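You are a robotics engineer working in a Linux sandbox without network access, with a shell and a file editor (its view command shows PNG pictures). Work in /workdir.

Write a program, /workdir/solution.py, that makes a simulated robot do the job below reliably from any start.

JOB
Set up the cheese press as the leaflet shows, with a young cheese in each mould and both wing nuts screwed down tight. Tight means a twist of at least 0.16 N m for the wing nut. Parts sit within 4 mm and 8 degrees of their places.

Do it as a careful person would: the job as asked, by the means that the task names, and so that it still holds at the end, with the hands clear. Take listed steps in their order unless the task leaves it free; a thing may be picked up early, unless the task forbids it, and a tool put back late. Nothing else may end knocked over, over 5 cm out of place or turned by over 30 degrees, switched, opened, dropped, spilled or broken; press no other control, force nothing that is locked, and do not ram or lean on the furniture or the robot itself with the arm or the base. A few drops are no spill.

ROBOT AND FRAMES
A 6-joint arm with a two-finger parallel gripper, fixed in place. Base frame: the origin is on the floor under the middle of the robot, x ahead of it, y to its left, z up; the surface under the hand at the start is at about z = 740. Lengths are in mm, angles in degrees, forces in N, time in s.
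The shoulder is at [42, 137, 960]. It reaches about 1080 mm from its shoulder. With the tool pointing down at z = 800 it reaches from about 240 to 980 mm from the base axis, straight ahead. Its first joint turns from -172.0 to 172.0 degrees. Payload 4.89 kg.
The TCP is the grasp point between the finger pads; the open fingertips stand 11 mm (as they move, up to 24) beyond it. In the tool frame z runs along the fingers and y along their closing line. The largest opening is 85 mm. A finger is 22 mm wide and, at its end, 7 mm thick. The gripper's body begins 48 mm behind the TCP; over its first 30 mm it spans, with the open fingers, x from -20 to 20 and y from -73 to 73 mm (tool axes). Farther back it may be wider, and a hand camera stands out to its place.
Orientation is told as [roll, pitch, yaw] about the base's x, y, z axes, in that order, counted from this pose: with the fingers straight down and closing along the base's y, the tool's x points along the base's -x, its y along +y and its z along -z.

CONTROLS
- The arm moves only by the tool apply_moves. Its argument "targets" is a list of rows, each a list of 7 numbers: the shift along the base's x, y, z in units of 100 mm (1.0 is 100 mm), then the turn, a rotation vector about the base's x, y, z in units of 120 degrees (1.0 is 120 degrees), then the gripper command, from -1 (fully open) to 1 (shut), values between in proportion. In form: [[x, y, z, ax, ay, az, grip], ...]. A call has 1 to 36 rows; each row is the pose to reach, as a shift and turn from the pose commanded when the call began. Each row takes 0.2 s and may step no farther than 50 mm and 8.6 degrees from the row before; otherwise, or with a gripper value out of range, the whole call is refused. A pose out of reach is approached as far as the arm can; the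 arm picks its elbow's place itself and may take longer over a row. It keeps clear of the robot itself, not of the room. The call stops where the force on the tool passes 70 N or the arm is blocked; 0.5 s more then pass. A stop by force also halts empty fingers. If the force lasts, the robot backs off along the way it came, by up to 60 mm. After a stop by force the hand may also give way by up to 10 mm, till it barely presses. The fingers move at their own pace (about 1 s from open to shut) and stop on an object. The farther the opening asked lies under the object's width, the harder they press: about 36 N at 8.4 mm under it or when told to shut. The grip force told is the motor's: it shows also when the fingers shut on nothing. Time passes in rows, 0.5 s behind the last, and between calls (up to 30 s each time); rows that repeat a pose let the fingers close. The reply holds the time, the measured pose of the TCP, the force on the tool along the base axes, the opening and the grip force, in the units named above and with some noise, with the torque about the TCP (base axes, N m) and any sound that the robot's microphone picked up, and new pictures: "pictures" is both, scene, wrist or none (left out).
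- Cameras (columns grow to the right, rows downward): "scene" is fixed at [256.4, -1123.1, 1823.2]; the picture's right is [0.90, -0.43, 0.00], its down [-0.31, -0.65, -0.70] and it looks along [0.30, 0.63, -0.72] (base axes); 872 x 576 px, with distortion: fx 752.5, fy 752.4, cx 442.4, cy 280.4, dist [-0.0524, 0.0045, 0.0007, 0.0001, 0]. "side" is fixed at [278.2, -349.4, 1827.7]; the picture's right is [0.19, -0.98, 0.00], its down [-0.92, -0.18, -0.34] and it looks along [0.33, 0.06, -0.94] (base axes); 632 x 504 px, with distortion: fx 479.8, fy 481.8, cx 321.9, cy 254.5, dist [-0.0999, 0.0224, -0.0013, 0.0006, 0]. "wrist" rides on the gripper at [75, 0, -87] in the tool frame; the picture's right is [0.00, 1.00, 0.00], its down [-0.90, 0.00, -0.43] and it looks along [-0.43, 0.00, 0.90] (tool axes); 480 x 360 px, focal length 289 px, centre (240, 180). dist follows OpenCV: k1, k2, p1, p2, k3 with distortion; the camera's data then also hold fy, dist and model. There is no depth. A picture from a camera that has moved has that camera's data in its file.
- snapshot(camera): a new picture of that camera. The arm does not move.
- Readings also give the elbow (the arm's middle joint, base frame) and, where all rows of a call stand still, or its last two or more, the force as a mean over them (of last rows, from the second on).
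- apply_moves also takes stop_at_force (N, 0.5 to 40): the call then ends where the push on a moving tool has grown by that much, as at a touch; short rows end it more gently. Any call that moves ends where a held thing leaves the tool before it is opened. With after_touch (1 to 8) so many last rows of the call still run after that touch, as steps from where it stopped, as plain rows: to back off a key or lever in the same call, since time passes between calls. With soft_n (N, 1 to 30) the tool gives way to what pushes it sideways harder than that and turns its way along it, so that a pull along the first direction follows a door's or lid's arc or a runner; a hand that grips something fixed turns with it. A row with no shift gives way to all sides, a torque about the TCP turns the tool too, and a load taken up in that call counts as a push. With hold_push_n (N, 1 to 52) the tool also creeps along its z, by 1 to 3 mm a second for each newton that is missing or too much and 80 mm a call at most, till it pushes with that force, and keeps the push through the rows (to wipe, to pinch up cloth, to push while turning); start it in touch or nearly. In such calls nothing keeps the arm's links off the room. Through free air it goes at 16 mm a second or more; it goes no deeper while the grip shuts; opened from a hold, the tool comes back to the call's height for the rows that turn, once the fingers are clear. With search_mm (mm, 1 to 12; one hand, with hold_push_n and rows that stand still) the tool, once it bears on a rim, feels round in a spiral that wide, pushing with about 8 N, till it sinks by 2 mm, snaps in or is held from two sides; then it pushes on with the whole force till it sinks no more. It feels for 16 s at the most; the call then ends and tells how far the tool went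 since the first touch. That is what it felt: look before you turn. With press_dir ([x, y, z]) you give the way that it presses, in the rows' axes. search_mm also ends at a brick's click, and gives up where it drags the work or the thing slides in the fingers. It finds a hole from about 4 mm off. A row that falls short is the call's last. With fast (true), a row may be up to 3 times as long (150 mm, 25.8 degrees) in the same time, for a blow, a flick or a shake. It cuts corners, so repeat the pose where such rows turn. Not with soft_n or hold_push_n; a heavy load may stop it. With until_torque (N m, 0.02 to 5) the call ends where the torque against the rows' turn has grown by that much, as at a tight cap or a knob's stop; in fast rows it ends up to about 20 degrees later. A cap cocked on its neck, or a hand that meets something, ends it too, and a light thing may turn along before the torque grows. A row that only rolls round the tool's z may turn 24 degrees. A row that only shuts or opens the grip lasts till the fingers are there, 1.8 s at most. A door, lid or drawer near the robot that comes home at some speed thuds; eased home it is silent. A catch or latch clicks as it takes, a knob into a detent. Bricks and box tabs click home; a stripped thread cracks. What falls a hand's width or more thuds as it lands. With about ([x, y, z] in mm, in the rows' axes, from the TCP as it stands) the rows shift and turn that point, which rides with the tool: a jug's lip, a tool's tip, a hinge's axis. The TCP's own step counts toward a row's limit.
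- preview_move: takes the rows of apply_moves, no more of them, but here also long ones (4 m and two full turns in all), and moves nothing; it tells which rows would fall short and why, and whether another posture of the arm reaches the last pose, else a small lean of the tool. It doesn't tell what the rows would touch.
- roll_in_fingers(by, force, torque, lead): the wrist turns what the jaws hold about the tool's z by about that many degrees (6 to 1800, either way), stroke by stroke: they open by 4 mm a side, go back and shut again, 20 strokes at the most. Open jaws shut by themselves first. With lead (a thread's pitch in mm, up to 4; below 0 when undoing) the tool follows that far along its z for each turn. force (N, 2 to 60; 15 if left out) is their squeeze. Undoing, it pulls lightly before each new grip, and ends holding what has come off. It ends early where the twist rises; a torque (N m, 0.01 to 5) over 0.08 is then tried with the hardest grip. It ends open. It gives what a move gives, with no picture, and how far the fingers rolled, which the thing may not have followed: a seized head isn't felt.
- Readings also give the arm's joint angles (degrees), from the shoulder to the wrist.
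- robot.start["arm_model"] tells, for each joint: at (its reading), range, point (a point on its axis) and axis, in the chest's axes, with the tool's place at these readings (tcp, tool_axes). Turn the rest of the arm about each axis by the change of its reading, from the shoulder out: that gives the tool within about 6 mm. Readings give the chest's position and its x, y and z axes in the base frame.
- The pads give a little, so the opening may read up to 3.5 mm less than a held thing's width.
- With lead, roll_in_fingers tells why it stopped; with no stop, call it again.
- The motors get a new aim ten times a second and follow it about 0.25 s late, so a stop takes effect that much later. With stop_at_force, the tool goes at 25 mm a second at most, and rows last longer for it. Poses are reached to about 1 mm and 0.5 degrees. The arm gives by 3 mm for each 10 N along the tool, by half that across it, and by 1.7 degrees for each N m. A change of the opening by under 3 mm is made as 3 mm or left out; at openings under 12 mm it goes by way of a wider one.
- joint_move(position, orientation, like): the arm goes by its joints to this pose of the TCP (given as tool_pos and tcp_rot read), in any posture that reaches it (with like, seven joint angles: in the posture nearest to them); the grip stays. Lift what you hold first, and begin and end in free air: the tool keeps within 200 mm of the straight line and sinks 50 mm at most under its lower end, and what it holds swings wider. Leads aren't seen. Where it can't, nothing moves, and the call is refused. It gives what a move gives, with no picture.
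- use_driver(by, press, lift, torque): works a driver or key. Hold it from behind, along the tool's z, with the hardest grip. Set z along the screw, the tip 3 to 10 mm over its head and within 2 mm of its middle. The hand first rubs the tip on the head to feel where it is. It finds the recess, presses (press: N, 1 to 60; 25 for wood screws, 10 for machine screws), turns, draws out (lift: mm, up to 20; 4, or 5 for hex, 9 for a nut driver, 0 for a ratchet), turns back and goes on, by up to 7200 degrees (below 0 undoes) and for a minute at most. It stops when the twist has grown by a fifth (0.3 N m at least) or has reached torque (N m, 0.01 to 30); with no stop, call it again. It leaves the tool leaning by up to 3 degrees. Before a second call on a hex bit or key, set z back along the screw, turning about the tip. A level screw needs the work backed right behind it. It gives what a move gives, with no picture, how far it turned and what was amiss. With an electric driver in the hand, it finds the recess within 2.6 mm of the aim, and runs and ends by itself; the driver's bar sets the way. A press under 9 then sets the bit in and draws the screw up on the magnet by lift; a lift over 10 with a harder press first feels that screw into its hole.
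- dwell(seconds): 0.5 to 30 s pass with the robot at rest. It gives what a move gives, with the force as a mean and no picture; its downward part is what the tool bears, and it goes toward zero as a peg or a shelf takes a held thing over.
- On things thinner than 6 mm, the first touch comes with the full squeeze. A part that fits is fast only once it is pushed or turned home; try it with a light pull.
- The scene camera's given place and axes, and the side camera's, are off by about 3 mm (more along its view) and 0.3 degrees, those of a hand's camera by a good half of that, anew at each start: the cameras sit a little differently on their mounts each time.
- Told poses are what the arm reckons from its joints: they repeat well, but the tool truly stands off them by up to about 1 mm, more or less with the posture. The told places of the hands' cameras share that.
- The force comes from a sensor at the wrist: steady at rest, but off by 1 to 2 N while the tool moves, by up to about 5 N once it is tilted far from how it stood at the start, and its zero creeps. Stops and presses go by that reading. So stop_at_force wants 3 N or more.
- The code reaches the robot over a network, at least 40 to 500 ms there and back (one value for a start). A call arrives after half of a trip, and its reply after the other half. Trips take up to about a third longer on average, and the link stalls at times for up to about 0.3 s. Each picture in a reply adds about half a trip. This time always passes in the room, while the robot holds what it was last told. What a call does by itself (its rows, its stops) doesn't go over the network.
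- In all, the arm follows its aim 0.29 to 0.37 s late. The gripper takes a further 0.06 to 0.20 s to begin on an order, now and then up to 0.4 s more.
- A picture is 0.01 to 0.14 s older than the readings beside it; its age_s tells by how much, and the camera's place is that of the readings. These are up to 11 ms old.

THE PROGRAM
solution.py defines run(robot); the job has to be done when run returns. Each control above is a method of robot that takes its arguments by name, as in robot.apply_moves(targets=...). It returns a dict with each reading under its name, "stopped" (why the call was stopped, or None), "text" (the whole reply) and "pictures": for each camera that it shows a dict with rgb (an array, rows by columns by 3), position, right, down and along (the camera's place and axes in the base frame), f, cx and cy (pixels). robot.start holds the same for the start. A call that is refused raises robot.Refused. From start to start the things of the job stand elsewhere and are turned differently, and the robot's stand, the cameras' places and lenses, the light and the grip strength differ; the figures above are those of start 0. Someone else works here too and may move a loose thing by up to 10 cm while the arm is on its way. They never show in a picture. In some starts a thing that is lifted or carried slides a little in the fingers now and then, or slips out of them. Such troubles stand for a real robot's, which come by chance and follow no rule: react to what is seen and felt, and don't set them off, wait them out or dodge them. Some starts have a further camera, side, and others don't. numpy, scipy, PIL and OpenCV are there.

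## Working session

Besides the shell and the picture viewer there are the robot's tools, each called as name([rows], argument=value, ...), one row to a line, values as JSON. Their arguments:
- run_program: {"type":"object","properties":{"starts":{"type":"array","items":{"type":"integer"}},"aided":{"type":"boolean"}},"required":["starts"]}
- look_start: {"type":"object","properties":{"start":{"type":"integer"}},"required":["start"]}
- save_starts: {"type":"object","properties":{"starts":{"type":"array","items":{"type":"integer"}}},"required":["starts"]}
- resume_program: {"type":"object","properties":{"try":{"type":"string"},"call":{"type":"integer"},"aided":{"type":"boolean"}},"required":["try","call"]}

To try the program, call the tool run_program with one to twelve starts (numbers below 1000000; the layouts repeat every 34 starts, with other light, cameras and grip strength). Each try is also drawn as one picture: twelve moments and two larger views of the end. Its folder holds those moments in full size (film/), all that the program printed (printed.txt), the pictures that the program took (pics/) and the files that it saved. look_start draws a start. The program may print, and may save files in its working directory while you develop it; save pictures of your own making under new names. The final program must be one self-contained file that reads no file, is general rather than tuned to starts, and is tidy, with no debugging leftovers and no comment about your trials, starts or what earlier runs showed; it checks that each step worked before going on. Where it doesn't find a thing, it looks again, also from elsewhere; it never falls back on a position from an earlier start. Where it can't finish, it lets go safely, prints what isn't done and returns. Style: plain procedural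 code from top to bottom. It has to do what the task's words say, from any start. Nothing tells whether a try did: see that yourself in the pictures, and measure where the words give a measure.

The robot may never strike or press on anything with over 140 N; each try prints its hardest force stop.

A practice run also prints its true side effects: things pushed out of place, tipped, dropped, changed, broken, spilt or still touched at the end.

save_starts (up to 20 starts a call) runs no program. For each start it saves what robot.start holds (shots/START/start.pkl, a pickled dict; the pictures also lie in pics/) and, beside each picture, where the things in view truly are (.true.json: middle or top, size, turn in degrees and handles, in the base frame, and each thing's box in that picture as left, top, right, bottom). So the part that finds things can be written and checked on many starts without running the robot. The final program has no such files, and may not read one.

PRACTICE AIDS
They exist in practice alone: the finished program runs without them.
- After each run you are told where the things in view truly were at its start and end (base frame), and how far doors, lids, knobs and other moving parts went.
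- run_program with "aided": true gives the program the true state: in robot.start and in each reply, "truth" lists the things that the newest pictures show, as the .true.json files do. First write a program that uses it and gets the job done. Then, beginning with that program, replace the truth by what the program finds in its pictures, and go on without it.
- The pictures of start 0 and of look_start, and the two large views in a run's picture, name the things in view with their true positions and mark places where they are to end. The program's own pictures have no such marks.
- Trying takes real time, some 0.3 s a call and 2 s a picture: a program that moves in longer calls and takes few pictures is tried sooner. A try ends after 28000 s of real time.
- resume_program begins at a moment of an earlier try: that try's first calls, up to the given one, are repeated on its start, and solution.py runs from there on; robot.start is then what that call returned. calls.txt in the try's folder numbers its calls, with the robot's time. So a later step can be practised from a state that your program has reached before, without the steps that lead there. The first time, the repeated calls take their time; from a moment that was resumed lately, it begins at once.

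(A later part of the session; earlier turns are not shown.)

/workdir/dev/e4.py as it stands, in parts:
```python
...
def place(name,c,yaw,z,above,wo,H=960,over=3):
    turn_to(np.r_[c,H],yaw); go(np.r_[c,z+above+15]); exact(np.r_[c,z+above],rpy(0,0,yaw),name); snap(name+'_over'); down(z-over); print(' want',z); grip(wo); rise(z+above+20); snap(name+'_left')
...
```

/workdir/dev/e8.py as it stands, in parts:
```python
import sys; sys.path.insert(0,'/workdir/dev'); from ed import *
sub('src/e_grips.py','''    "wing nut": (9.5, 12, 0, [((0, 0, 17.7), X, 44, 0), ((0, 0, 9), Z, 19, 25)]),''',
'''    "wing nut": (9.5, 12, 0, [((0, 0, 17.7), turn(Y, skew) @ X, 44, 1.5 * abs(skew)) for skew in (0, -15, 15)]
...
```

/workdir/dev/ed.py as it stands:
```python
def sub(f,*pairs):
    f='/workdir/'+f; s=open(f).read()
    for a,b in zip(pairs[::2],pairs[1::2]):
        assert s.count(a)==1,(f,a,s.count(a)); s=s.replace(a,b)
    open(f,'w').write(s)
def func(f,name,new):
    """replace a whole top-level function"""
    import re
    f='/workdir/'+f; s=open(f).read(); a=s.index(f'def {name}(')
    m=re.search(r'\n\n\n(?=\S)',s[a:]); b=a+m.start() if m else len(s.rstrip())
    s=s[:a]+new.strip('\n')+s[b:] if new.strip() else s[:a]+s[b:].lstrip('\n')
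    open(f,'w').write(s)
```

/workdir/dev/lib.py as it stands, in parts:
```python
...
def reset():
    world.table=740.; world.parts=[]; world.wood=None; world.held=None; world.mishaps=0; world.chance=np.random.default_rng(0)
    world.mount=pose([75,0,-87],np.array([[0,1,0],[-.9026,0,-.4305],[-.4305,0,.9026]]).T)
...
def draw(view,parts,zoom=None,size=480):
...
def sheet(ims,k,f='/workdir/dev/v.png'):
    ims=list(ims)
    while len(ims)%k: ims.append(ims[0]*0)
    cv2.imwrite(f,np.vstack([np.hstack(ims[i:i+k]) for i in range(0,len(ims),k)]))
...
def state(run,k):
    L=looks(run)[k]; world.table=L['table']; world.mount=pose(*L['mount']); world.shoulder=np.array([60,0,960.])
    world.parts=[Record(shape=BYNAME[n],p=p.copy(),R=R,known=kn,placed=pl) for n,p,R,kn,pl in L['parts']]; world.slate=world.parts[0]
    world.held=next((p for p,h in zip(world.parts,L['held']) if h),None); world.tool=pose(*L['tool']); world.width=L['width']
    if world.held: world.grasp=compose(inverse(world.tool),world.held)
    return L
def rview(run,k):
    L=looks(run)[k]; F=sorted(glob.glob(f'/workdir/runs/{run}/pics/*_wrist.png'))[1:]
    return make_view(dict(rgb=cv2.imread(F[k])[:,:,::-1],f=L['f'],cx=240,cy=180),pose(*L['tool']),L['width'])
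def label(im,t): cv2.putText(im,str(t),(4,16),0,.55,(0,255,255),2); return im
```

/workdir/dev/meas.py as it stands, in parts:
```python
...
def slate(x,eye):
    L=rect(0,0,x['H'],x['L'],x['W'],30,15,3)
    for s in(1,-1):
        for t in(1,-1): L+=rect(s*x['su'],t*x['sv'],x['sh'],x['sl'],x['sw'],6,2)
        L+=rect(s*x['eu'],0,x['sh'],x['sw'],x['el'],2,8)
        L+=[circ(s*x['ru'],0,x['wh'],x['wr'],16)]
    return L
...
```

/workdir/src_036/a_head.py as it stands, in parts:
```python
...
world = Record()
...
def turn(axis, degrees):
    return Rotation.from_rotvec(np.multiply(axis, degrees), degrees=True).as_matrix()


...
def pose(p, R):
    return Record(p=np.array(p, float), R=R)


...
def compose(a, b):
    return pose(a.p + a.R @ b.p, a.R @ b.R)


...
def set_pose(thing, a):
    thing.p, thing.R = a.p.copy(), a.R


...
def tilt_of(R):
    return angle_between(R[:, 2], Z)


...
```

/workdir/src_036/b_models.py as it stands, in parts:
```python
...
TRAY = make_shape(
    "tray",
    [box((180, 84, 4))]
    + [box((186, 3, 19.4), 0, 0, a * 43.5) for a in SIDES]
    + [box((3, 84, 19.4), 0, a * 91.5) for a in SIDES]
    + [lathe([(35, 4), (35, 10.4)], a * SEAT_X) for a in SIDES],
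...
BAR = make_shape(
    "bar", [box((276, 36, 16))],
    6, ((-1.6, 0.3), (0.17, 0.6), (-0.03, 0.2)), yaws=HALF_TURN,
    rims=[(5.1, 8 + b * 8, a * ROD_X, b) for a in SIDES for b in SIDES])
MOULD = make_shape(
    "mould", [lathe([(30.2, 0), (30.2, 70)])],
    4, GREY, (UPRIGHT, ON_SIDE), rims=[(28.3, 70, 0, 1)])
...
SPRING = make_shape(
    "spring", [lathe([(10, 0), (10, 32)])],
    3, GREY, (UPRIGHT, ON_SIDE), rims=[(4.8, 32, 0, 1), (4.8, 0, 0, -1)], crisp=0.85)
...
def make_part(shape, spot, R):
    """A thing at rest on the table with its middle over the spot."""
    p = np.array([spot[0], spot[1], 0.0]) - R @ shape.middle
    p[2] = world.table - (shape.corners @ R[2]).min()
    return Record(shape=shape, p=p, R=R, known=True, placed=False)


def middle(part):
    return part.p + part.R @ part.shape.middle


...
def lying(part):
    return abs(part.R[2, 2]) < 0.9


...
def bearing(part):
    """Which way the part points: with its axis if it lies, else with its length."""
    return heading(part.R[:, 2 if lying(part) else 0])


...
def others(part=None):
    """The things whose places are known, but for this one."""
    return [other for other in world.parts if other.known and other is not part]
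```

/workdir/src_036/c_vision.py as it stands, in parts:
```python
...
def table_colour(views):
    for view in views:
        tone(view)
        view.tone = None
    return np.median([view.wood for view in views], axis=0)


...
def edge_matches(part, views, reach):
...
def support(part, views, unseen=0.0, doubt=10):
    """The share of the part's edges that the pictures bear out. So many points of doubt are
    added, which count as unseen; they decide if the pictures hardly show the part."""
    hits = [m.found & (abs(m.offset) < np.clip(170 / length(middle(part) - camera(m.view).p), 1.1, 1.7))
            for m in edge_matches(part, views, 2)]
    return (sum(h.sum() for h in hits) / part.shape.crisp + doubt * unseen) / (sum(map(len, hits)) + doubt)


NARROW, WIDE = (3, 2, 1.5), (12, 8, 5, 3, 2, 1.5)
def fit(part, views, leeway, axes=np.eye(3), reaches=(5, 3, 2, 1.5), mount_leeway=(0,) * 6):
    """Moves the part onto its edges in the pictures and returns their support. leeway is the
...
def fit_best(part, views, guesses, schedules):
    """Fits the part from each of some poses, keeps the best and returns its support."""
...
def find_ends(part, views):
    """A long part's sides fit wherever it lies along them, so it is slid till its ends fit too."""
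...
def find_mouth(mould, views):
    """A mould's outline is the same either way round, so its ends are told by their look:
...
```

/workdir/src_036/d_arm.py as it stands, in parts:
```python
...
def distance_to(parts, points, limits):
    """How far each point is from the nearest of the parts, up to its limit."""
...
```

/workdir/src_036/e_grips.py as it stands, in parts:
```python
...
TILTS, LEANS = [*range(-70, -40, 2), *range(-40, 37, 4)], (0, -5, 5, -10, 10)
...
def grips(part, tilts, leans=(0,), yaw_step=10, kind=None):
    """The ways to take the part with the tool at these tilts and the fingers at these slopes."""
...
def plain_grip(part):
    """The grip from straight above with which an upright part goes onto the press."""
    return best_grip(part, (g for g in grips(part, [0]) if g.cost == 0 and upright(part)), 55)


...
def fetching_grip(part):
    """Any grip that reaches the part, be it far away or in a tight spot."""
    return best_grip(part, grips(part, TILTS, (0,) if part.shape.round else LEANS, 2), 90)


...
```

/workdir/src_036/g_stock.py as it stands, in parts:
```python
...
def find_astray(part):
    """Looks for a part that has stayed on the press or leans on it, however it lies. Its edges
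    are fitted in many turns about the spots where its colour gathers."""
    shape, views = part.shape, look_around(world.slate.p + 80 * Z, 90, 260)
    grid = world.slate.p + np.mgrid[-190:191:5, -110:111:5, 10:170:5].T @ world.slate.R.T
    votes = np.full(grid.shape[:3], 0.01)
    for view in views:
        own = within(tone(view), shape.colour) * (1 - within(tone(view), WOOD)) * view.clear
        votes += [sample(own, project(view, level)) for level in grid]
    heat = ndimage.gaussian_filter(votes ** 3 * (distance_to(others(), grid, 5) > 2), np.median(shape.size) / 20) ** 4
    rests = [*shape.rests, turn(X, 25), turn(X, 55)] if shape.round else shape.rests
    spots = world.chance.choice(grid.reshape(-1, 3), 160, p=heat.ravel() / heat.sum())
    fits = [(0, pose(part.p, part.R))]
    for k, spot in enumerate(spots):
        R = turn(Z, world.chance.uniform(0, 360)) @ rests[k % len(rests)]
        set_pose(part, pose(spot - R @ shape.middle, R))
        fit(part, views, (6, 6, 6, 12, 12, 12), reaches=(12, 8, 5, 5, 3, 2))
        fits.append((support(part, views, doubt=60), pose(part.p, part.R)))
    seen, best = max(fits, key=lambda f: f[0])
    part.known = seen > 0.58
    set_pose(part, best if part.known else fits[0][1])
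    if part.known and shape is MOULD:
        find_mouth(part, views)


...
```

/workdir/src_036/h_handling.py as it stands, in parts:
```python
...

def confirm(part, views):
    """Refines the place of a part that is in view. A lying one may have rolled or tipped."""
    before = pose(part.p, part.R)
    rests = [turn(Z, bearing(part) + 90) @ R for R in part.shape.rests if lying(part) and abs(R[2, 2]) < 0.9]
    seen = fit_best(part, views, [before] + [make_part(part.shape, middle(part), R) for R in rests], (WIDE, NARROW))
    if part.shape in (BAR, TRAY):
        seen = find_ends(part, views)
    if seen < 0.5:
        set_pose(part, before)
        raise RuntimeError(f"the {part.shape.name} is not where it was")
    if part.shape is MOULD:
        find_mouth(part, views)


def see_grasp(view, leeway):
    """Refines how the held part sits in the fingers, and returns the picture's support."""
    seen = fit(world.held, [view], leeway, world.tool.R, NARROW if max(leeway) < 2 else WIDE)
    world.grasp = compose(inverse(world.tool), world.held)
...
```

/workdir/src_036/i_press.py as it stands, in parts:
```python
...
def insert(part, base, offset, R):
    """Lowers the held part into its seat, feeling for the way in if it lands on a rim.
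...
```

```bash
cd /workdir; sed -n '681,757p' runs/037_start14/log.txt | cut -c1-190; echo ------; sed -n '703,753p' runs/037_start16/log.txt | cut -c1-190; cat dev/lib.py
```

```text
recover cpu 44
    364 t692.6 n2 [686.0, 124.8, 991.4] [0.2, 0.3, -70.8] F [-0.6, 0.5, -0.2] T 0.0 w 34.7 0.0 
    365 t694.4 n5 [685.9, 124.9, 1056.5] [0.2, 0.3, -70.8] F [-0.3, 0.9, -0.7] T -0.02 w 34.7 0.1 
    366 t696.3 n6 [657.2, 157.7, 988.8] [-0.2, 0.1, -48.8] F [-0.4, 0.6, 0.1] T -0.01 w 34.7 0.1 
    367 t698.3 n2 [657.3, 157.7, 989.0] [-0.2, 0.1, -48.8] F [-0.2, 0.8, 0.3] T -0.01 w 85.2 0.1 
    368 LOOK 120
    369 t701.5 n11 [643.2, 116.9, 989.0] [0.1, 0.0, 11.4] F [-0.3, 0.8, -0.3] T 0.01 w 85.2 0.0 
    370 LOOK 121
    371 t704.6 n11 [671.9, 83.1, 988.8] [0.0, 0.0, 71.4] F [-0.1, 1.2, -0.3] T 0.0 w 85.2 0.1 
    372 LOOK 122
  detect spring [([895.7, 416.2, 750.1], 28, 90)]
put_in spring slate  cpu 47
drag_clear spring  cpu 47
    373 t710.3 n2 [671.9, 83.1, 988.8] [0.0, 0.0, 71.3] F [-0.3, 1.0, -0.2] T -0.01 w 0.0 25.3 
    374 t714.0 n15 [903.2, 402.0, 851.3] [0.0, -25.1, 69.9] F [-2.3, 1.5, 0.1] T -0.14 w 0.0 25.0 
    375 LOOK 123
  fit spring v1 [4.0, 4.0, 0, 0, 0, 8] s=0.46 moved [-2.9, 3.1, 0.0] [0.0, -0.0, -2.2] at [893.3, 419.6, 750.1] err [-3.6, 5.3, 1.1] tilt 90.0/90
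  fit spring v1 [4.0, 4.0, 0, 0, 0, 8] s=0.63 moved [-0.4, 0.0, 0.0] [0.0, -0.0, -1.5] at [895.7, 416.4, 750.1] err [-1.1, 2.2, 1.1] tilt 90.0/90
  fit spring v1 [4.0, 4.0, 0, 0, 0, 8] s=0.52 moved [-3.0, 3.1, 0.0] [-0.0, -0.0, -2.0] at [893.2, 419.6, 750.1] err [-3.6, 5.3, 1.1] tilt 90.0/90
  fit spring v1 [4.0, 4.0, 0, 0, 0, 8] s=0.63 moved [-0.4, 0.0, 0.0] [-0.0, -0.0, -1.5] at [895.7, 416.4, 750.1] err [-1.1, 2.2, 1.1] tilt 90.0/90
    376 t715.8 n3 [903.2, 401.8, 831.4] [0.1, -25.1, 68.4] F [-1.7, 1.4, 0.3] T -0.1 w 0.0 25.1 
    377 t720.1 n19 stop_=3 [902.9, 401.6, 785.0] [0.1, -25.1, 68.5] F [-1.4, 1.3, 0.4] T -0.08 w 0.0 25.2 stopped in row 19: the force on the tool changed by as much as was asked; the comman
  lower short 3.5
    378 t723.1 n11 hold_=4 [890.5, 423.1, 785.5] [0.0, -25.1, 68.5] F [-1.1, -0.3, 2.3] T -0.11 w 0.0 20.7 
    379 t724.9 n5 [890.3, 424.1, 849.4] [0.1, -25.1, 68.5] F [-1.6, 1.1, -0.2] T -0.12 w 0.0 24.5 
    380 LOOK 124
  fit spring v1 [4.0, 4.0, 0, 0, 0, 8] s=0.51 moved [-2.6, 1.0, 0.0] [-0.0, 0.0, 14.0] at [877.3, 436.9, 750.1] err [-4.2, 4.8, 1.1] tilt 90.0/90
  fit spring v1 [4.0, 4.0, 0, 0, 0, 8] s=0.59 moved [-0.4, 0.7, 0.0] [-0.0, 0.0, 1.5] at [882.4, 438.6, 750.1] err [-2.0, 4.5, 1.1] tilt 90.0/90
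  fit spring v1 [4.0, 4.0, 0, 0, 0, 8] s=0.51 moved [-2.6, 1.0, 0.0] [0.0, 0.0, 14.0] at [877.3, 436.9, 750.1] err [-4.2, 4.8, 1.1] tilt 90.0/90
  fit spring v1 [4.0, 4.0, 0, 0, 0, 8] s=0.59 moved [-0.4, 0.7, 0.0] [0.0, 0.0, 1.5] at [882.4, 438.6, 750.1] err [-2.0, 4.5, 1.1] tilt 90.0/90
drag_clear spring  cpu 48
    381 t726.8 n3 [890.1, 425.1, 849.9] [0.0, -25.1, 69.9] F [-1.9, 1.4, -0.7] T -0.13 w 0.0 24.9 
    382 LOOK 125
  fit spring v1 [4.0, 4.0, 0, 0, 0, 8] s=0.54 moved [-0.6, 1.8, 0.0] [-0.0, 0.0, 0.7] at [881.6, 440.2, 750.1] err [-2.6, 6.3, 1.1] tilt 90.0/90
  fit spring v1 [4.0, 4.0, 0, 0, 0, 8] s=0.55 moved [0.2, 0.1, 0.0] [0.0, -0.0, -0.4] at [882.6, 438.8, 750.1] err [-1.8, 4.6, 1.1] tilt 90.0/90
  fit spring v1 [4.0, 4.0, 0, 0, 0, 8] s=0.54 moved [-0.6, 1.8, 0.0] [-0.0, -0.0, 0.7] at [881.6, 440.2, 750.1] err [-2.6, 6.3, 1.1] tilt 90.0/90
  fit spring v1 [4.0, 4.0, 0, 0, 0, 8] s=0.55 moved [0.2, 0.1, 0.0] [-0.0, -0.0, -0.4] at [882.6, 438.8, 750.1] err [-1.8, 4.6, 1.1] tilt 90.0/90
    383 t728.5 n3 [889.8, 424.8, 830.8] [0.0, -25.1, 69.5] F [-1.4, 1.4, 0.2] T -0.1 w 0.0 25.1 
    384 t732.7 n19 stop_=3 [889.9, 424.6, 785.2] [0.0, -25.1, 69.4] F [-1.9, 1.9, 1.0] T -0.13 w 0.0 25.0 stopped in row 18: the force on the tool changed by as much as was asked; the comman
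  lower short 3.7
    385 t735.7 n11 hold_=4 [878.1, 446.3, 785.3] [-0.1, -25.1, 69.5] F [-0.6, 0.4, 2.1] T -0.11 w 0.0 20.8 
    386 t737.5 n5 [877.4, 446.6, 849.6] [0.0, -25.1, 69.4] F [-1.9, 1.4, -0.3] T -0.13 w 0.0 24.8 
    387 LOOK 126
  fit spring v1 [4.0, 4.0, 0, 0, 0, 8] s=0.52 moved [-3.5, -1.0, 0.0] [0.0, 0.0, 19.4] at [862.4, 456.2, 750.1] err [-7.9, 5.3, 1.1] tilt 90.0/90
  fit spring v1 [4.0, 4.0, 0, 0, 0, 8] s=0.56 moved [1.2, 0.2, 0.0] [-0.0, 0.0, 1.5] at [870.9, 460.4, 750.1] err [-3.2, 6.5, 1.1] tilt 90.0/90
  fit spring v1 [4.0, 4.0, 0, 0, 0, 8] s=0.52 moved [-3.5, -1.0, 0.0] [0.0, 0.0, 19.4] at [862.4, 456.2, 750.1] err [-7.9, 5.3, 1.1] tilt 90.0/90
  fit spring v1 [4.0, 4.0, 0, 0, 0, 8] s=0.56 moved [1.2, 0.2, 0.0] [0.0, -0.0, 1.5] at [870.9, 460.4, 750.1] err [-3.2, 6.5, 1.1] tilt 90.0/90
drag_clear spring  cpu 49
    388 t740.5 n8 [883.4, 450.9, 849.7] [0.4, -9.7, 40.2] F [-1.5, 1.3, -0.2] T -0.04 w 0.0 24.6 
    389 LOOK 127
  fit spring v1 [4.0, 4.0, 0, 0, 0, 8] s=0.36 moved [4.2, -3.2, 0.0] [-0.0, 0.0, 6.6] at [873.6, 456.2, 750.1] err [1.1, 3.3, 1.1] tilt 90.0/90
  fit spring v1 [4.0, 4.0, 0, 0, 0, 8] s=0.44 moved [0.5, -0.6, 0.0] [-0.0, 0.0, 0.9] at [871.2, 459.7, 750.1] err [-2.7, 5.9, 1.1] tilt 90.0/90
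  fit spring v1 [4.0, 4.0, 0, 0, 0, 8] s=0.36 moved [4.2, -3.2, 0.0] [-0.0, -0.0, 6.6] at [873.6, 456.2, 750.1] err [1.1, 3.3, 1.1] tilt 90.0/90
  fit spring v1 [4.0, 4.0, 0, 0, 0, 8] s=0.44 moved [0.5, -0.6, 0.0] [-0.0, -0.0, 0.9] at [871.2, 459.7, 750.1] err [-2.7, 5.9, 1.1] tilt 90.0/90
!! drag_clear the spring is not where it was
!! put_in the spring is not where it was
recover cpu 49
    390 t741.9 n2 [883.5, 450.8, 849.9] [0.4, -9.7, 40.2] F [-1.4, 1.3, -0.4] T -0.05 w 0.0 24.9 
    391 t743.7 n5 [883.2, 451.1, 914.7] [0.4, -9.7, 40.2] F [-1.0, 1.4, -0.8] T -0.04 w 0.0 25.0 
    392 t746.5 n10 [876.1, 345.7, 969.1] [-0.1, -14.9, 88.8] F [-1.2, 1.5, -0.4] T -0.05 w 0.0 25.7 
    393 t748.6 n2 [876.1, 345.7, 969.2] [-0.1, -14.9, 88.8] F [-1.5, 1.5, -0.5] T -0.06 w 85.2 0.2 
    394 LOOK 128
    395 t751.8 n11 [789.1, 398.9, 969.7] [0.2, -14.7, 28.6] F [-1.1, 1.1, -0.3] T -0.03 w 85.2 0.1 
    396 LOOK 129
    397 t755.0 n11 [792.2, 499.7, 969.3] [-0.1, -15.0, -31.5] F [-0.6, 1.3, -0.3] T 0.0 w 85.2 0.1 
    398 LOOK 130
put_in spring slate  cpu 49
drag_clear spring  cpu 50
    399 t757.8 n2 [792.2, 499.6, 969.4] [-0.1, -15.0, -31.5] F [-0.3, 1.2, -0.6] T -0.02 w 0.0 24.8 
    400 t760.4 n9 [878.3, 446.5, 850.9] [0.3, -25.0, -20.0] F [-0.8, 1.5, 0.1] T -0.04 w 0.0 25.2 
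    401 LOOK 131
  fit spring v1 [4.0, 4.0, 0, 0, 0, 8] s=0.48 moved [4.9, -5.2, 0.0] [-0.0, 0.0, 7.5] at [874.1, 454.0, 750.1] err [1.7, 1.3, 1.1] tilt 90.0/90
  fit spring v1 [4.0, 4.0, 0, 0, 0, 8] s=0.26 moved [-0.3, 0.3, 0.0] [-0.0, 0.0, 1.9] at [870.2, 460.4, 750.1] err [-3.4, 6.8, 1.1] tilt 90.0/90
  fit spring v1 [4.0, 4.0, 0, 0, 0, 8] s=0.48 moved [4.9, -5.2, 0.0] [0.0, 0.0, 7.5] at [874.1, 454.0, 750.1] err [1.7, 1.3, 1.1] tilt 90.0/90
  fit spring v1 [4.0, 4.0, 0, 0, 0, 8] s=0.26 moved [-0.3, 0.3, 0.0] [0.0, 0.0, 1.9] at [870.2, 460.4, 750.1] err [-3.4, 6.8, 1.1] tilt 90.0/90
!! drag_clear the spring is not where it was
!! put_in the spring is not where it was
------
put_in spring slate  cpu 64
    396 t872.2 n12 [741.5, 289.0, 1026.3] [0.0, 0.1, 23.0] F [0.5, -0.5, 1.1] T 0.04 w 85.2 0.1 
    397 LOOK 137
seated spring slate  cpu 64
    398 LOOK 138
    399 t877.1 n12 [734.5, 293.0, 1000.4] [0.0, 0.0, 92.8] F [0.8, -0.4, 0.5] T 0.05 w 85.2 0.0 
    400 LOOK 139
    401 t881.1 n12 [741.3, 289.0, 1000.8] [-0.2, -0.2, 23.2] F [0.3, 0.1, 0.7] T 0.04 w 85.2 0.1 
    402 LOOK 140
    403 t885.1 n12 [739.9, 281.6, 1000.5] [0.3, -0.1, -46.9] F [0.5, 0.2, 0.4] T 0.02 w 85.2 0.1 
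    404 LOOK 141
  fit spring v4 [1.5, 1.5, 1.5, 1, 1, 0] s=0.45 moved [0.4, 0.3, -0.8] [0.2, -0.1, -0.0] at [735.3, 286.6, 885.6] err [-15.7, -13.5, -0.4] tilt 0.2/0
  fit spring v4 [1.5, 1.5, 1.5, 1, 1, 0] s=0.40 moved [0.3, 0.6, -1.2] [0.3, -0.1, 0.0] at [735.2, 286.9, 889.2] err [-15.9, -13.2, 3.2] tilt 0.3/0
  fit spring v4 [1.5, 1.5, 1.5, 1, 1, 0] s=0.41 moved [0.3, 0.8, -1.5] [0.5, -0.2, 0.0] at [735.3, 287.2, 892.9] err [-15.8, -13.0, 6.9] tilt 0.5/0
  fit spring v4 [1.5, 1.5, 1.5, 1, 1, 0] s=0.42 moved [0.3, 1.1, -0.3] [0.4, -0.6, 0.0] at [735.4, 287.4, 898.1] err [-15.8, -12.7, 12.1] tilt 0.7/0
  fit spring v4 [1.5, 1.5, 1.5, 1, 1, 0] s=0.42 moved [0.4, 0.4, -1.8] [0.0, -0.2, 0.0] at [735.4, 286.7, 900.6] err [-15.7, -13.3, 14.6] tilt 0.2/0
  fit spring v4 [1.5, 1.5, 1.5, 1, 1, 0] s=0.40 moved [-0.4, 1.6, -1.2] [-0.6, -0.2, 0.0] at [734.6, 287.7, 905.2] err [-16.5, -12.1, 19.2] tilt 0.7/0
  fit spring v4 [1.5, 1.5, 1.5, 1, 1, 0] s=0.40 moved [0.4, 2.3, 0.6] [-0.0, -0.3, 0.0] at [735.4, 288.5, 911.0] err [-15.7, -11.4, 25.0] tilt 0.3/0
  fit spring v4 [1.5, 1.5, 1.5, 1, 1, 0] s=0.37 moved [0.4, 1.4, -0.0] [-0.3, -0.3, -0.0] at [735.4, 287.6, 914.4] err [-15.7, -12.3, 28.4] tilt 0.4/0
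  fit spring v4 [1.5, 1.5, 1.5, 1, 1, 0] s=0.40 moved [-0.2, 1.8, -1.2] [-0.6, 0.1, -0.0] at [734.7, 287.9, 917.2] err [-16.3, -11.9, 31.2] tilt 0.6/0
  fit spring v4 [1.5, 1.5, 1.5, 1, 1, 0] s=0.33 moved [-0.4, 2.1, -0.1] [-0.2, 0.0, 0.0] at [734.5, 288.3, 922.3] err [-16.5, -11.6, 36.3] tilt 0.2/0
  fit spring v4 [1.5, 1.5, 1.5, 1, 1, 0] s=0.37 moved [-0.3, 2.1, -0.8] [-0.3, 0.1, -0.0] at [734.6, 288.2, 925.6] err [-16.4, -11.7, 39.6] tilt 0.4/0
  fit spring v4 [1.5, 1.5, 1.5, 1, 1, 0] s=0.35 moved [-0.6, 1.9, -1.0] [-0.1, -0.6, -0.0] at [734.4, 288.2, 929.4] err [-16.7, -11.8, 43.4] tilt 0.6/0
    405 t889.1 n7 [734.7, 183.3, 975.2] [0.1, 0.1, -75.9] F [0.8, 0.4, 0.4] T 0.04 w 85.2 0.0 
    406 LOOK 142
    407 t893.7 n15 [725.0, 166.9, 975.0] [0.1, -0.1, 14.0] F [0.9, 0.4, 0.7] T 0.03 w 85.2 0.0 
    408 LOOK 143
    409 t898.3 n15 [741.7, 156.5, 974.9] [-0.3, 0.0, 103.9] F [0.8, 0.4, 0.7] T 0.03 w 85.2 0.0 
    410 LOOK 144
  astray spring True at [-112.0, 47.0, 19.0] tilt 80 err [-48.0, 2.7, -141.7] tilt 79.8/0
drag_clear spring  cpu 89
    411 t925.7 n2 [741.7, 156.6, 974.8] [-0.3, 0.0, 103.8] F [0.3, 0.4, 0.6] T 0.03 w 0.0 19.6 
    412 t929.6 n14 [680.4, 56.5, 864.3] [-0.1, 25.1, 140.1] F [0.3, 0.6, 2.4] T 0.06 w 0.0 19.5 
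    413 LOOK 145
  fit spring v1 [4.0, 4.0, 0, 0, 0, 8] s=0.00 moved [0.0, 0.0, 0.0] [0.0, 0.0, 0.0] at [710.7, 56.8, 757.5] err [-48.0, 2.7, -141.7] tilt 79.8/0
  fit spring v1 [4.0, 4.0, 0, 0, 0, 8] s=0.00 moved [0.0, 0.0, 0.0] [0.0, 0.0, 0.0] at [710.7, 56.8, 757.5] err [-48.0, 2.7, -141.7] tilt 79.8/0
  fit spring v1 [4.0, 4.0, 0, 0, 0, 8] s=0.00 moved [0.0, 0.0, 0.0] [0.0, 0.0, 0.0] at [711.0, 56.8, 750.7] err [-48.0, 2.7, -151.3] tilt 90.0/0
  fit spring v1 [4.0, 4.0, 0, 0, 0, 8] s=0.00 moved [0.0, 0.0, 0.0] [0.0, 0.0, 0.0] at [711.0, 56.8, 750.7] err [-48.0, 2.7, -151.3] tilt 90.0/0
!! drag_clear the spring is not where it was
!! put_in the spring is not where it was
recover cpu 89
    414 t931.7 n2 [680.5, 56.5, 864.4] [-0.1, 25.1, 140.1] F [0.0, 0.6, 2.0] T 0.07 w 0.0 19.7 
    415 t933.7 n5 [680.4, 56.6, 930.0] [-0.1, 25.1, 140.1] F [0.1, 0.2, 1.5] T 0.06 w 0.0 18.7 
    416 t937.5 n14 [677.2, 19.3, 990.2] [0.2, 0.2, 64.9] F [0.2, 0.3, 0.7] T 0.03 w 0.0 19.8 
    417 t940.0 n2 [677.2, 19.3, 990.2] [0.2, 0.2, 64.9] F [0.6, 0.0, 1.0] T 0.04 w 84.8 0.1 
    418 LOOK 146
    419 t943.8 n11 [653.5, 52.9, 989.9] [-0.2, 0.0, 5.0] F [0.7, -0.2, 0.9] T 0.05 w 84.8 0.1 
    420 LOOK 147
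    421 t947.7 n11 [671.3, 90.9, 989.8] [-0.1, 0.0, -54.8] F [0.4, -0.4, 1.0] T 0.04 w 84.8 0.0 
    422 LOOK 148
put_in spring slate  cpu 90
import sys,glob,pickle,json,time,numpy as np,cv2,types
np.set_printoptions(precision=2,suppress=True,linewidth=200)
src=''.join(open(f).read() for f in sorted(glob.glob('/workdir/src/[a-y]_*.py')))
import os,tempfile; _d=tempfile.mkdtemp(); open(_d+'/sol.py','w').write(src)
sys.path.insert(0,_d); sys.path.insert(0,'/workdir/dev')
from sol import *
import sol
from reach import truth
SH={'slate':SLATE,'leaflet':LEAFLET,'tray':TRAY,'bar':BAR,'mould':MOULD,'cheese':CHEESE,'follower':FOLLOWER,'spring':SPRING,'nut':NUT}
def reset():
    world.table=740.; world.parts=[]; world.wood=None; world.held=None; world.mishaps=0; world.chance=np.random.default_rng(0)
    world.mount=pose([75,0,-87],np.array([[0,1,0],[-.9026,0,-.4305],[-.4305,0,.9026]]).T)
def lv(f):
    w=pickle.load(open(f,'rb')); return make_view(w,pose(w['tool_pos'],w['R']),w['opening'])
def tparts(T):
    out=[]
    for t in T:
        s=SH[t['name'].split()[-1]]; out.append(make_part(s,t['centre'],turn(Z,t['yaw']+90*(s is LEAFLET))@turn(X,t['tilt'])))
    return out
def draw(view,parts,zoom=None,size=480):
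    im=np.ascontiguousarray(view.rgb[:,:,::-1]).astype(np.uint8); A=np.array([[2,0,.5],[0,2,.5]],float); sz=(960,720)
    if zoom is not None:
        uv=project(view,zoom.p+zoom.shape.corners@zoom.R.T); uv=np.clip(uv,0,[480,360]); m=(uv.min(0)+uv.max(0))/2; h=(uv.max(0)-uv.min(0)).max()/2+10; s=size/2/h
        A=np.array([[s,0,size/2-m[0]*s],[0,s,size/2-m[1]*s]]); sz=(size,size)
    im=cv2.warpAffine(im,A,sz,flags=cv2.INTER_CUBIC)
    for p in parts:
        for m in edge_matches(p,[view],2):
            uv=m.target-m.normals*m.offset[:,None]
            for q,ok in zip(uv*A[0,0]+A[:,2],m.found&(abs(m.offset)<1.1)):
                cv2.circle(im,(int(round(q[0])),int(round(q[1]))),1,(0,255,0) if ok else (0,0,255),-1)
    return im
def sheet(ims,k,f='/workdir/dev/v.png'):
    ims=list(ims)
    while len(ims)%k: ims.append(ims[0]*0)
    cv2.imwrite(f,np.vstack([np.hstack(ims[i:i+k]) for i in range(0,len(ims),k)]))
def tparts(T):
    out=[]
    for t in T:
        s=SH[t['name'].split()[-1]]; out.append(make_part(s,t['centre'],turn(Z,t['yaw']+90*(s is LEAFLET))@turn(X,t['tilt'])))
    return out
def survey_views(s,pat='x_s?.pkl'):
    V=[lv(f) for f in sorted(glob.glob(f'/workdir/runs/009_start{s}/'+pat))]
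    return V
STARTS=[1,2,4,8,9,13,17,18,20,22,28,30]
def fitted(s):
    P,m=pickle.load(open(f'/workdir/dev/fit{s}.pkl','rb')); return [Record(shape=[x for x in SH.values() if x.name==n][0],p=p,R=R,placed=False,known=True) for n,p,R in P],m
BYNAME={s.name:s for s in SHAPES}
_L={}
def looks(run):
    if run not in _L: _L[run]=pickle.load(open(f'/workdir/runs/{run}/looks.pkl','rb'))
    return _L[run]
def state(run,k):
    L=looks(run)[k]; world.table=L['table']; world.mount=pose(*L['mount']); world.shoulder=np.array([60,0,960.])
    world.parts=[Record(shape=BYNAME[n],p=p.copy(),R=R,known=kn,placed=pl) for n,p,R,kn,pl in L['parts']]; world.slate=world.parts[0]
    world.held=next((p for p,h in zip(world.parts,L['held']) if h),None); world.tool=pose(*L['tool']); world.width=L['width']
    if world.held: world.grasp=compose(inverse(world.tool),world.held)
    return L
def rview(run,k):
    L=looks(run)[k]; F=sorted(glob.glob(f'/workdir/runs/{run}/pics/*_wrist.png'))[1:]
    return make_view(dict(rgb=cv2.imread(F[k])[:,:,::-1],f=L['f'],cx=240,cy=180),pose(*L['tool']),L['width'])
def label(im,t): cv2.putText(im,str(t),(4,16),0,.55,(0,255,255),2); return im
```

```bash
cd /workdir/dev; cat > t42.py <<'E'
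from lib import *
reset()
ims=[]
for k in (123,124,127,131):
    L=state('037_start14',k); v=rview('037_start14',k)
    sp=[p for p in world.parts if p.shape is SPRING and not p.placed][0]
    t=[t for t in L['truth'] if t['name'].split()[-1]=='spring' and t['tilt']>45][0]
    print(k,middle(sp),bearing(sp),t['centre'],t['yaw'])
    ims.append(label(draw(v,[sp],sp,360),k))
for k in (123,124,127,131):
    L=state('037_start14',k); v=rview('037_start14',k)
    ims.append(cv2.resize(v.rgb[:,60:420,::-1].astype(np.uint8),(360,360)))
sheet(ims,4)
E
OMP_NUM_THREADS=1 python3 t42.py
```

```text
123 [903.33 402.16 750.1 ] -61.50926323709408 [904.0, 400.0, 749.0] 28.0
124 [890.43 423.84 750.1 ] -63.00916155948616 [892.0, 420.0, 749.0] 28.0
127 [878.82 446.51 750.1 ] -60.40094225761954 [882.0, 440.0, 749.0] 28.0
131 [878.82 446.51 750.1 ] -60.40094225761954 [882.0, 440.0, 749.0] 28.0
```

View /workdir/dev/v.png

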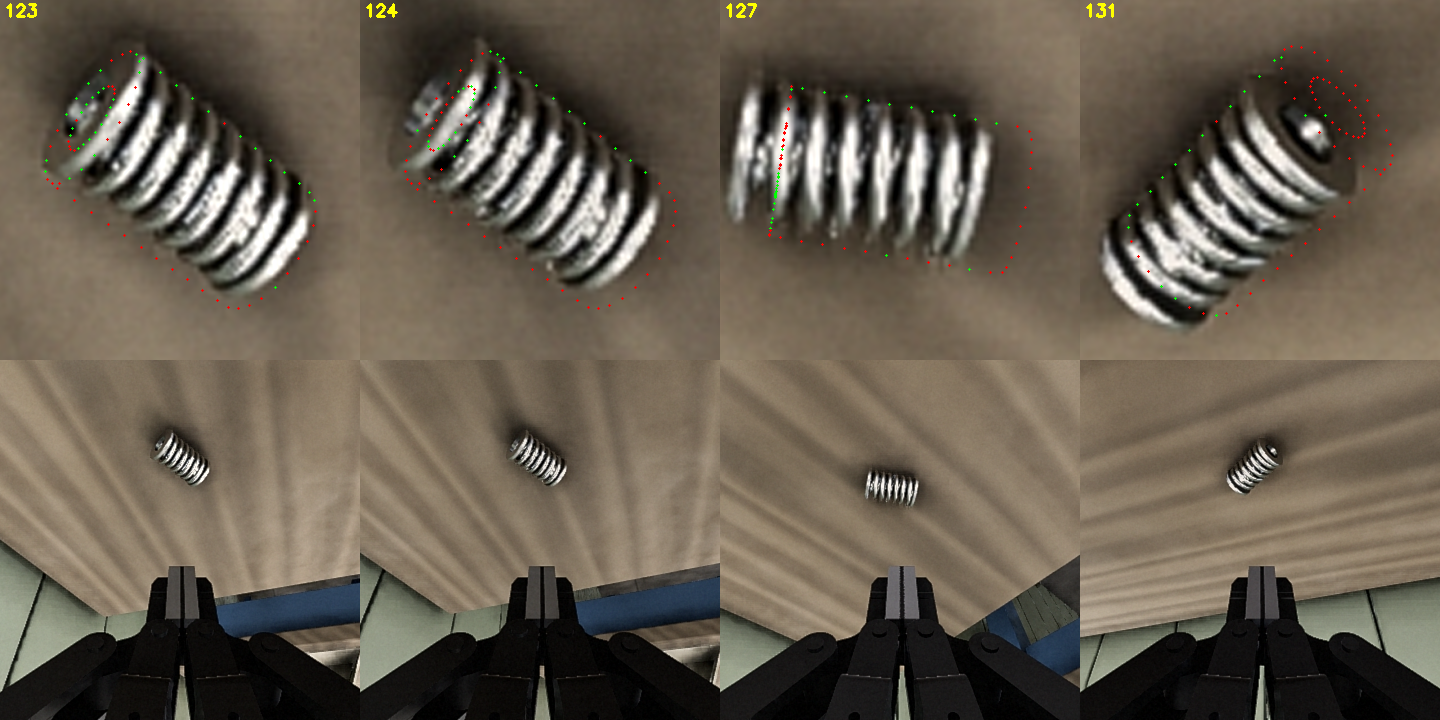

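```bash
cd /workdir; cat > /tmp/e.py <<'E'
import sys; sys.path.insert(0,'/workdir/dev')
from ed import *
sub('src/e_grips.py','grips(part, TILTS, (0,) if part.shape.round else LEANS, 2), 90)','grips(part, TILTS, (0,) if part.shape.round and not lying(part) else LEANS, 2), 90)')
func('src/h_handling.py','confirm','''def confirm(part, views):
    """Refines the place of a part that is in view. A lying one may have rolled or tipped, and a
    spring's coils are easily taken for its ends. A part of which nothing shows is forgotten."""
    before = pose(part.p, part.R)
    rests = [turn(Z, bearing(part) + 90) @ R for R in part.shape.rests if lying(part) and abs(R[2, 2]) < 0.9]
    spots = [middle(part) + shift * part.R[:, 2] for shift in ((0, -4.5, 4.5) if part.shape is SPRING else (0,))]
    guesses = [before] + [make_part(part.shape, spot, R) for spot, R in product(spots, rests)]
    seen = fit_best(part, views, guesses, (WIDE, NARROW))
    if part.shape in (BAR, TRAY):
        seen = find_ends(part, views)
    if seen < 0.5:
        set_pose(part, before)
        part.known = seen > 0.2 or not world.mishaps
        raise RuntimeError(f"the {part.shape.name} is not where it was")
    if part.shape is MOULD:
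        find_mouth(part, views)
''')
sub('src/g_stock.py','''        fits.append((support(part, views, doubt=60), pose(part.p, part.R)))
''','''        if distance_to(others(), middle(part)[None], 5)[0] > 2:
            fits.append((support(part, views, doubt=60), pose(part.p, part.R)))
''')
E
python3 /tmp/e.py; cd dev; cat > t43.py <<'E'
from lib import *
reset()
for k in (123,124,125,126,127,131):
    L=state('037_start14',k); v=rview('037_start14',k)
    sp=[p for p in world.parts if p.shape is SPRING and not p.placed][0]
    t=[t for t in L['truth'] if t['name'].split()[-1]=='spring' and t['tilt']>45][0]
    try: confirm(sp,[v])
    except RuntimeError as e: print(e)
    print(k,middle(sp)-t['centre'],bearing(sp),support(sp,[v]))
L=state('037_start14',123); sp=[p for p in world.parts if p.shape is SPRING and not p.placed][0]
world.shoulder=np.array([42,137,960.]); world.wall=1100; world.aim=world.tool
g=fetching_grip(sp); print(g and (g.tool.p,g.tilt,g.cost))
L=state('037_start16',144); V=[rview('037_start16',k) for k in (142,143,144)]
sp=[p for p in world.parts if p.shape is SPRING and not p.known][0]
sol.look_around=lambda *a: V
world.wood=table_colour(V)
find_astray(sp); print(sp.known,(middle(sp)-world.slate.p)@world.slate.R,tilt_of(sp.R),support(sp,V,doubt=60))
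set_pose(sp,compose(world.slate,pose([129,-16,146],np.eye(3)))); print(fit(sp,V,(2,2,2,2,2,0)),support(sp,V,doubt=60))
sheet([draw(v,[sp])[::2,::2] for v in V],3)
E
OMP_NUM_THREADS=1 python3 t43.py
```

```text
123 [-1.07  2.18  1.1 ] -63.00916155948616 0.6265984654731458
124 [-0.21  0.4   1.1 ] -62.486607708282165 0.7033248081841432
125 [0.16 0.36 1.1 ] -62.704224338784314 0.7800511508951407
126 [-0.97  2.49  1.1 ] -63.366335404137054 0.5882352941176471
127 [-5.11  9.49  1.1 ] -59.28683222318082 0.6722689075630253
131 [-1.32  1.3   1.1 ] -61.69721744725926 0.7369101486748546
(array([906.67, 396.01, 765.62]), 0, 0.0)
False [116.21  -0.42 161.2 ] 0.21643730080164572 0.2719797596457938
0.9987304274227676 0.7345160286336756
```

View /workdir/dev/v.png

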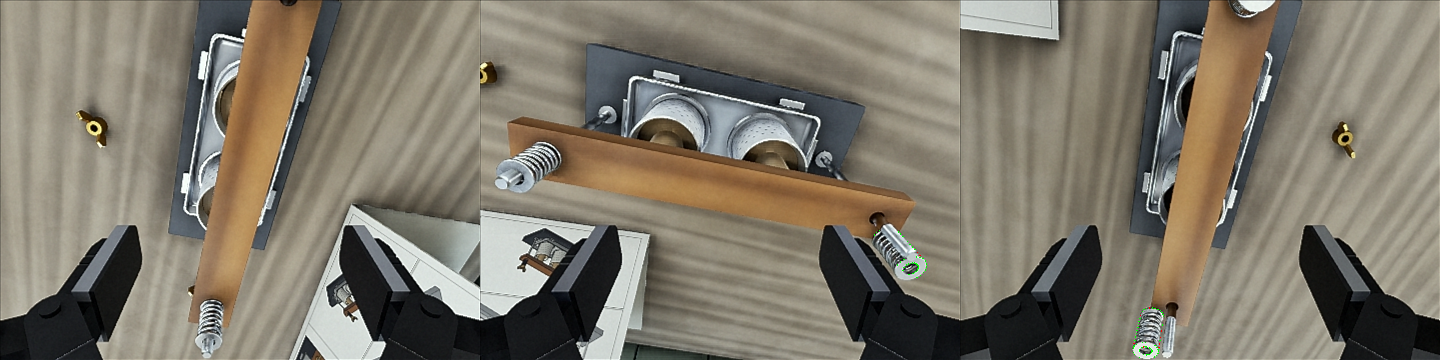

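```bash
cd /workdir; cat > /tmp/e.py <<'E'
import sys; sys.path.insert(0,'/workdir/dev')
from ed import *
sub('src/g_stock.py','''    are fitted in many turns about the spots where its colour gathers."""''','''    are fitted in many turns about the spots where its colour gathers and about its last place."""''',
'''    spots = world.chance.choice(grid.reshape(-1, 3), 160, p=heat.ravel() / heat.sum())
''','''    spots = np.vstack([world.chance.choice(grid.reshape(-1, 3), 160, p=heat.ravel() / heat.sum()),
                       middle(part) + world.chance.normal(0, [15, 15, 5], (60, 3))])
''')
E
python3 /tmp/e.py; cd dev; cat > t43.py <<'E'
from lib import *
reset()
for seed in range(4):
    L=state('037_start16',144); V=[rview('037_start16',k) for k in (142,143,144)]
    sp=[p for p in world.parts if p.shape is SPRING and not p.known][0]
    sol.look_around=lambda *a: V
    world.wood=table_colour(V); world.chance=np.random.default_rng(seed)
    find_astray(sp); print(sp.known,(middle(sp)-world.slate.p)@world.slate.R,tilt_of(sp.R),support(sp,V,doubt=60))
world.shoulder=np.array([42,137,960.]); world.wall=1100; world.aim=world.tool
g=plain_grip(sp); print(g and (g.tool.p,g.tilt,g.cost))
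E
OMP_NUM_THREADS=1 python3 t43.py
```

```text
True [131.61 -15.89 162.33] 1.6499142588417597 0.7549543881723813
True [131.59 -15.87 162.33] 1.6747670565986255 0.7571964956195244
False [116.21  -0.42 161.2 ] 0.21643730080164572 0.2719797596457938
True [131.54 -15.86 162.38] 1.7026807334502807 0.7571964956195244
(array([750.32, 302.08, 925.26]), 0, 0.0)
```

```bash
cd /workdir; grep -h "astray" runs/03[4-7]_*/log.txt | cut -c1-150
```

```text
  astray cheese True at [-47.0, 2.0, 105.0] tilt 30 err [-0.1, 1.3, 1.2] tilt 30.2/29
  astray cheese True at [-43.0, 1.0, 106.0] tilt 32 err [-0.2, -0.9, 0.2] tilt 32.1/30
  astray cheese False at [-41.0, 0.0, 93.0] tilt 8 err [0.1, 3.6, 38.5] tilt 8.5/0
  astray cheese False at [-12.0, -16.0, 62.0] tilt 65 err [16.2, 33.5, 7.6] tilt 65.4/0
  astray cheese True at [-45.0, 1.0, 108.0] tilt 45 err [-0.4, -0.7, -0.7] tilt 44.6/45
  astray cheese True at [47.0, -3.0, 105.0] tilt 29 err [-0.6, -0.4, 0.1] tilt 28.8/26
  astray cheese True at [-47.0, 1.0, 105.0] tilt 28 err [0.4, 0.6, 0.4] tilt 27.7/27
  astray cheese True at [-27.0, -18.0, 120.0] tilt 0 err [-0.1, 0.2, -0.2] tilt 0.4/0
  astray cheese True at [45.0, -3.0, 106.0] tilt 32 err [-0.3, 0.1, 0.7] tilt 32.1/32
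  astray cheese False at [-45.0, -2.0, 100.0] tilt 29 err [1.0, -3.6, 45.2] tilt 29.3/0
  astray cheese False at [-55.0, -14.0, 145.0] tilt 0 err [12.1, -8.6, 91.0] tilt 0.2/0
  astray cheese True at [44.0, -2.0, 105.0] tilt 30 err [-0.1, 0.7, 0.7] tilt 29.6/26
  astray cheese False at [43.0, -0.0, 105.0] tilt 30 err [-1.0, -0.1, 50.7] tilt 29.6/0
  astray follower True at [-42.0, -11.0, 112.0] tilt 42 err [-0.6, 0.3, 1.2] tilt 42.2/42
  astray follower True at [50.0, 16.0, 111.0] tilt 55 err [0.3, 0.4, 1.3] tilt 54.9/54
  astray cheese True at [-47.0, 2.0, 107.0] tilt 38 err [-0.6, -0.6, 0.1] tilt 37.7/37
  astray cheese True at [61.0, 13.0, 120.0] tilt 0 err [0.3, 0.8, -0.9] tilt 0.4/0
  astray follower True at [-58.0, 16.0, 129.0] tilt 0 err [-0.2, -0.4, -0.1] tilt 0.3/0
  astray follower True at [56.0, 7.0, 110.0] tilt 63 err [0.1, -0.0, -0.3] tilt 63.2/63
  astray cheese True at [-46.0, -1.0, 106.0] tilt 36 err [0.2, -0.4, -0.2] tilt 35.8/36
  astray cheese True at [40.0, -24.0, 120.0] tilt 0 err [-0.5, 0.8, -0.4] tilt 0.3/0
  astray follower True at [-44.0, -26.0, 128.0] tilt 0 err [-0.3, 0.4, -0.0] tilt 0.1/0
  astray follower True at [52.0, -14.0, 129.0] tilt 0 err [-0.0, 0.4, 0.4] tilt 0.1/0
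  astray cheese True at [-47.0, 1.0, 108.0] tilt 48 err [-0.5, -0.5, -0.7] tilt 47.6/48
  astray cheese False at [41.0, -3.0, 145.0] tilt 0 err [0.4, -5.7, 90.1] tilt 0.0/0
  astray follower True at [47.0, -12.0, 111.0] tilt 43 err [-0.3, 0.1, -0.6] tilt 43.5/44
  astray cheese False at [-52.0, 7.0, 145.0] tilt 0 err [-9.7, -7.6, 90.9] tilt 0.2/0
  astray cheese False at [36.0, -14.0, 145.0] tilt 0 err [10.5, -7.6, 91.3] tilt 0.3/0
  astray follower True at [-51.0, -11.0, 113.0] tilt 46 err [-1.0, -0.1, 1.6] tilt 45.9/44
  astray cheese False at [-58.0, 6.0, 144.0] tilt 0 err [-8.9, -10.2, 90.1] tilt 0.1/0
  astray cheese True at [45.0, 1.0, 107.0] tilt 37 err [-0.4, -0.2, -0.6] tilt 36.9/37
  astray follower True at [-58.0, -7.0, 109.0] tilt 66 err [0.0, 0.2, 0.9] tilt 66.4/66
  astray spring True at [-112.0, 47.0, 19.0] tilt 80 err [-48.0, 2.7, -141.7] tilt 79.8/0
  astray tray True at [17.0, -6.0, 43.0] tilt 5 err [-0.8, 0.3, -0.3] tilt 4.9/5 dyaw 0.4
  astray mould True at [-46.0, 9.0, 74.0] tilt 18 err [0.1, -0.4, 0.8] tilt 18.2/18
  astray tray True at [-10.0, -15.0, 43.0] tilt 1 err [-0.3, 0.7, -0.3] tilt 1.2/0 dyaw -0.2
  astray tray True at [-10.0, 11.0, 51.0] tilt 7 err [0.2, 0.8, 8.0] tilt 6.7/5 dyaw -0.5
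  astray tray True at [-9.0, 10.0, 43.0] tilt 4 err [0.2, 0.9, -0.5] tilt 3.7/5 dyaw 0.2
  astray bar False at [1.0, 0.0, 139.0] tilt 0 err [175.4, -2.2, 114.2] tilt 0.4/90 dyaw 6.1
  astray bar False at [0.0, 0.0, 138.0] tilt 0 err [175.6, -2.8, 113.5] tilt 0.4/90 dyaw 5.9
  astray bar False at [0.0, 0.0, 138.0] tilt 0 err [175.4, -2.6, 113.8] tilt 0.0/90 dyaw 6.2
  astray bar False at [1.0, 0.0, 139.0] tilt 0 err [175.3, -2.5, 114.2] tilt 0.1/90 dyaw 6.2
```

```bash
cd /workdir/dev; cat > t44.py <<'E'
from lib import *
reset()
L=state('037_start16',145); sp=[p for p in world.parts if p.shape is SPRING and not p.placed][0]; P=pose(sp.p,sp.R)
L=state('037_start16',144); V=[rview('037_start16',k) for k in (142,143,144)]
sp=[p for p in world.parts if p.shape is SPRING and not p.known][0]; set_pose(sp,P)
print(support(sp,V,doubt=60),[(len(m.found),m.found.sum()) for m in edge_matches(sp,V,2)], distance_to(others(),middle(sp)[None],5), (middle(sp)-world.slate.p)@world.slate.R)
print([(p.shape.name,p.known,p.placed) for p in world.parts])
sheet([draw(v,[sp],sp,400) for v in V],3)
E
OMP_NUM_THREADS=1 python3 t44.py
```

```text
0.5986773407587886 [(50, np.int64(44)), (49, np.int64(44)), (10, np.int64(10))] [-6.71] [-111.98   46.54   19.29]
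[('slate', True, False), ('leaflet', True, False), ('tray', True, np.True_), ('bar', True, np.True_), ('mould', True, np.True_), ('follower', True, np.True_), ('cheese', np.True_, np.True_), ('spring', True, np.True_), ('wing nut', True, False), ('mould', True, np.True_), ('follower', True, np.True_), ('cheese', np.True_, np.True_), ('spring', np.False_, np.False_), ('wing nut', True, False)]
```

```bash
cd /workdir; cat > /tmp/e.py <<'E'
import sys; sys.path.insert(0,'/workdir/dev')
from ed import *
sub('src/g_stock.py','''        if distance_to(others(), middle(part)[None], 5)[0] > 2:
''','''        if distance_to([other for other in others() if other.shape is not MOULD], middle(part)[None], 5)[0] > 2:
''')
E
python3 /tmp/e.py; cp -r src src_038; dev/build.sh d; cd dev; OMP_NUM_THREADS=1 timeout 550 python3 mock.py 13 22 2>&1 | tail -8
```

```text
1724 solution.py
13 sim 571s calls 230 pics 100 cpu 16 bar:-16L0>0/w36/c6/g17 ower:36L0>0/w28/c14/g14 ring:-52L0>0/w20/c21/g3  nut:20L0>90/w19/c33/g9  nut:30L0>0/w44/c12/g4  nut:30L0>0/w44/c12/g18
22 sim 544s calls 216 pics 95 cpu 25 bar:-20L0>0/w36/c8/g13 ower:-60L10>0/w28/c58/g1 [10s] ring:28L0>0/w20/c11/g27  nut:0L0>32/w44/c19/g11  nut:30L0>0/w44/c12/g8
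```

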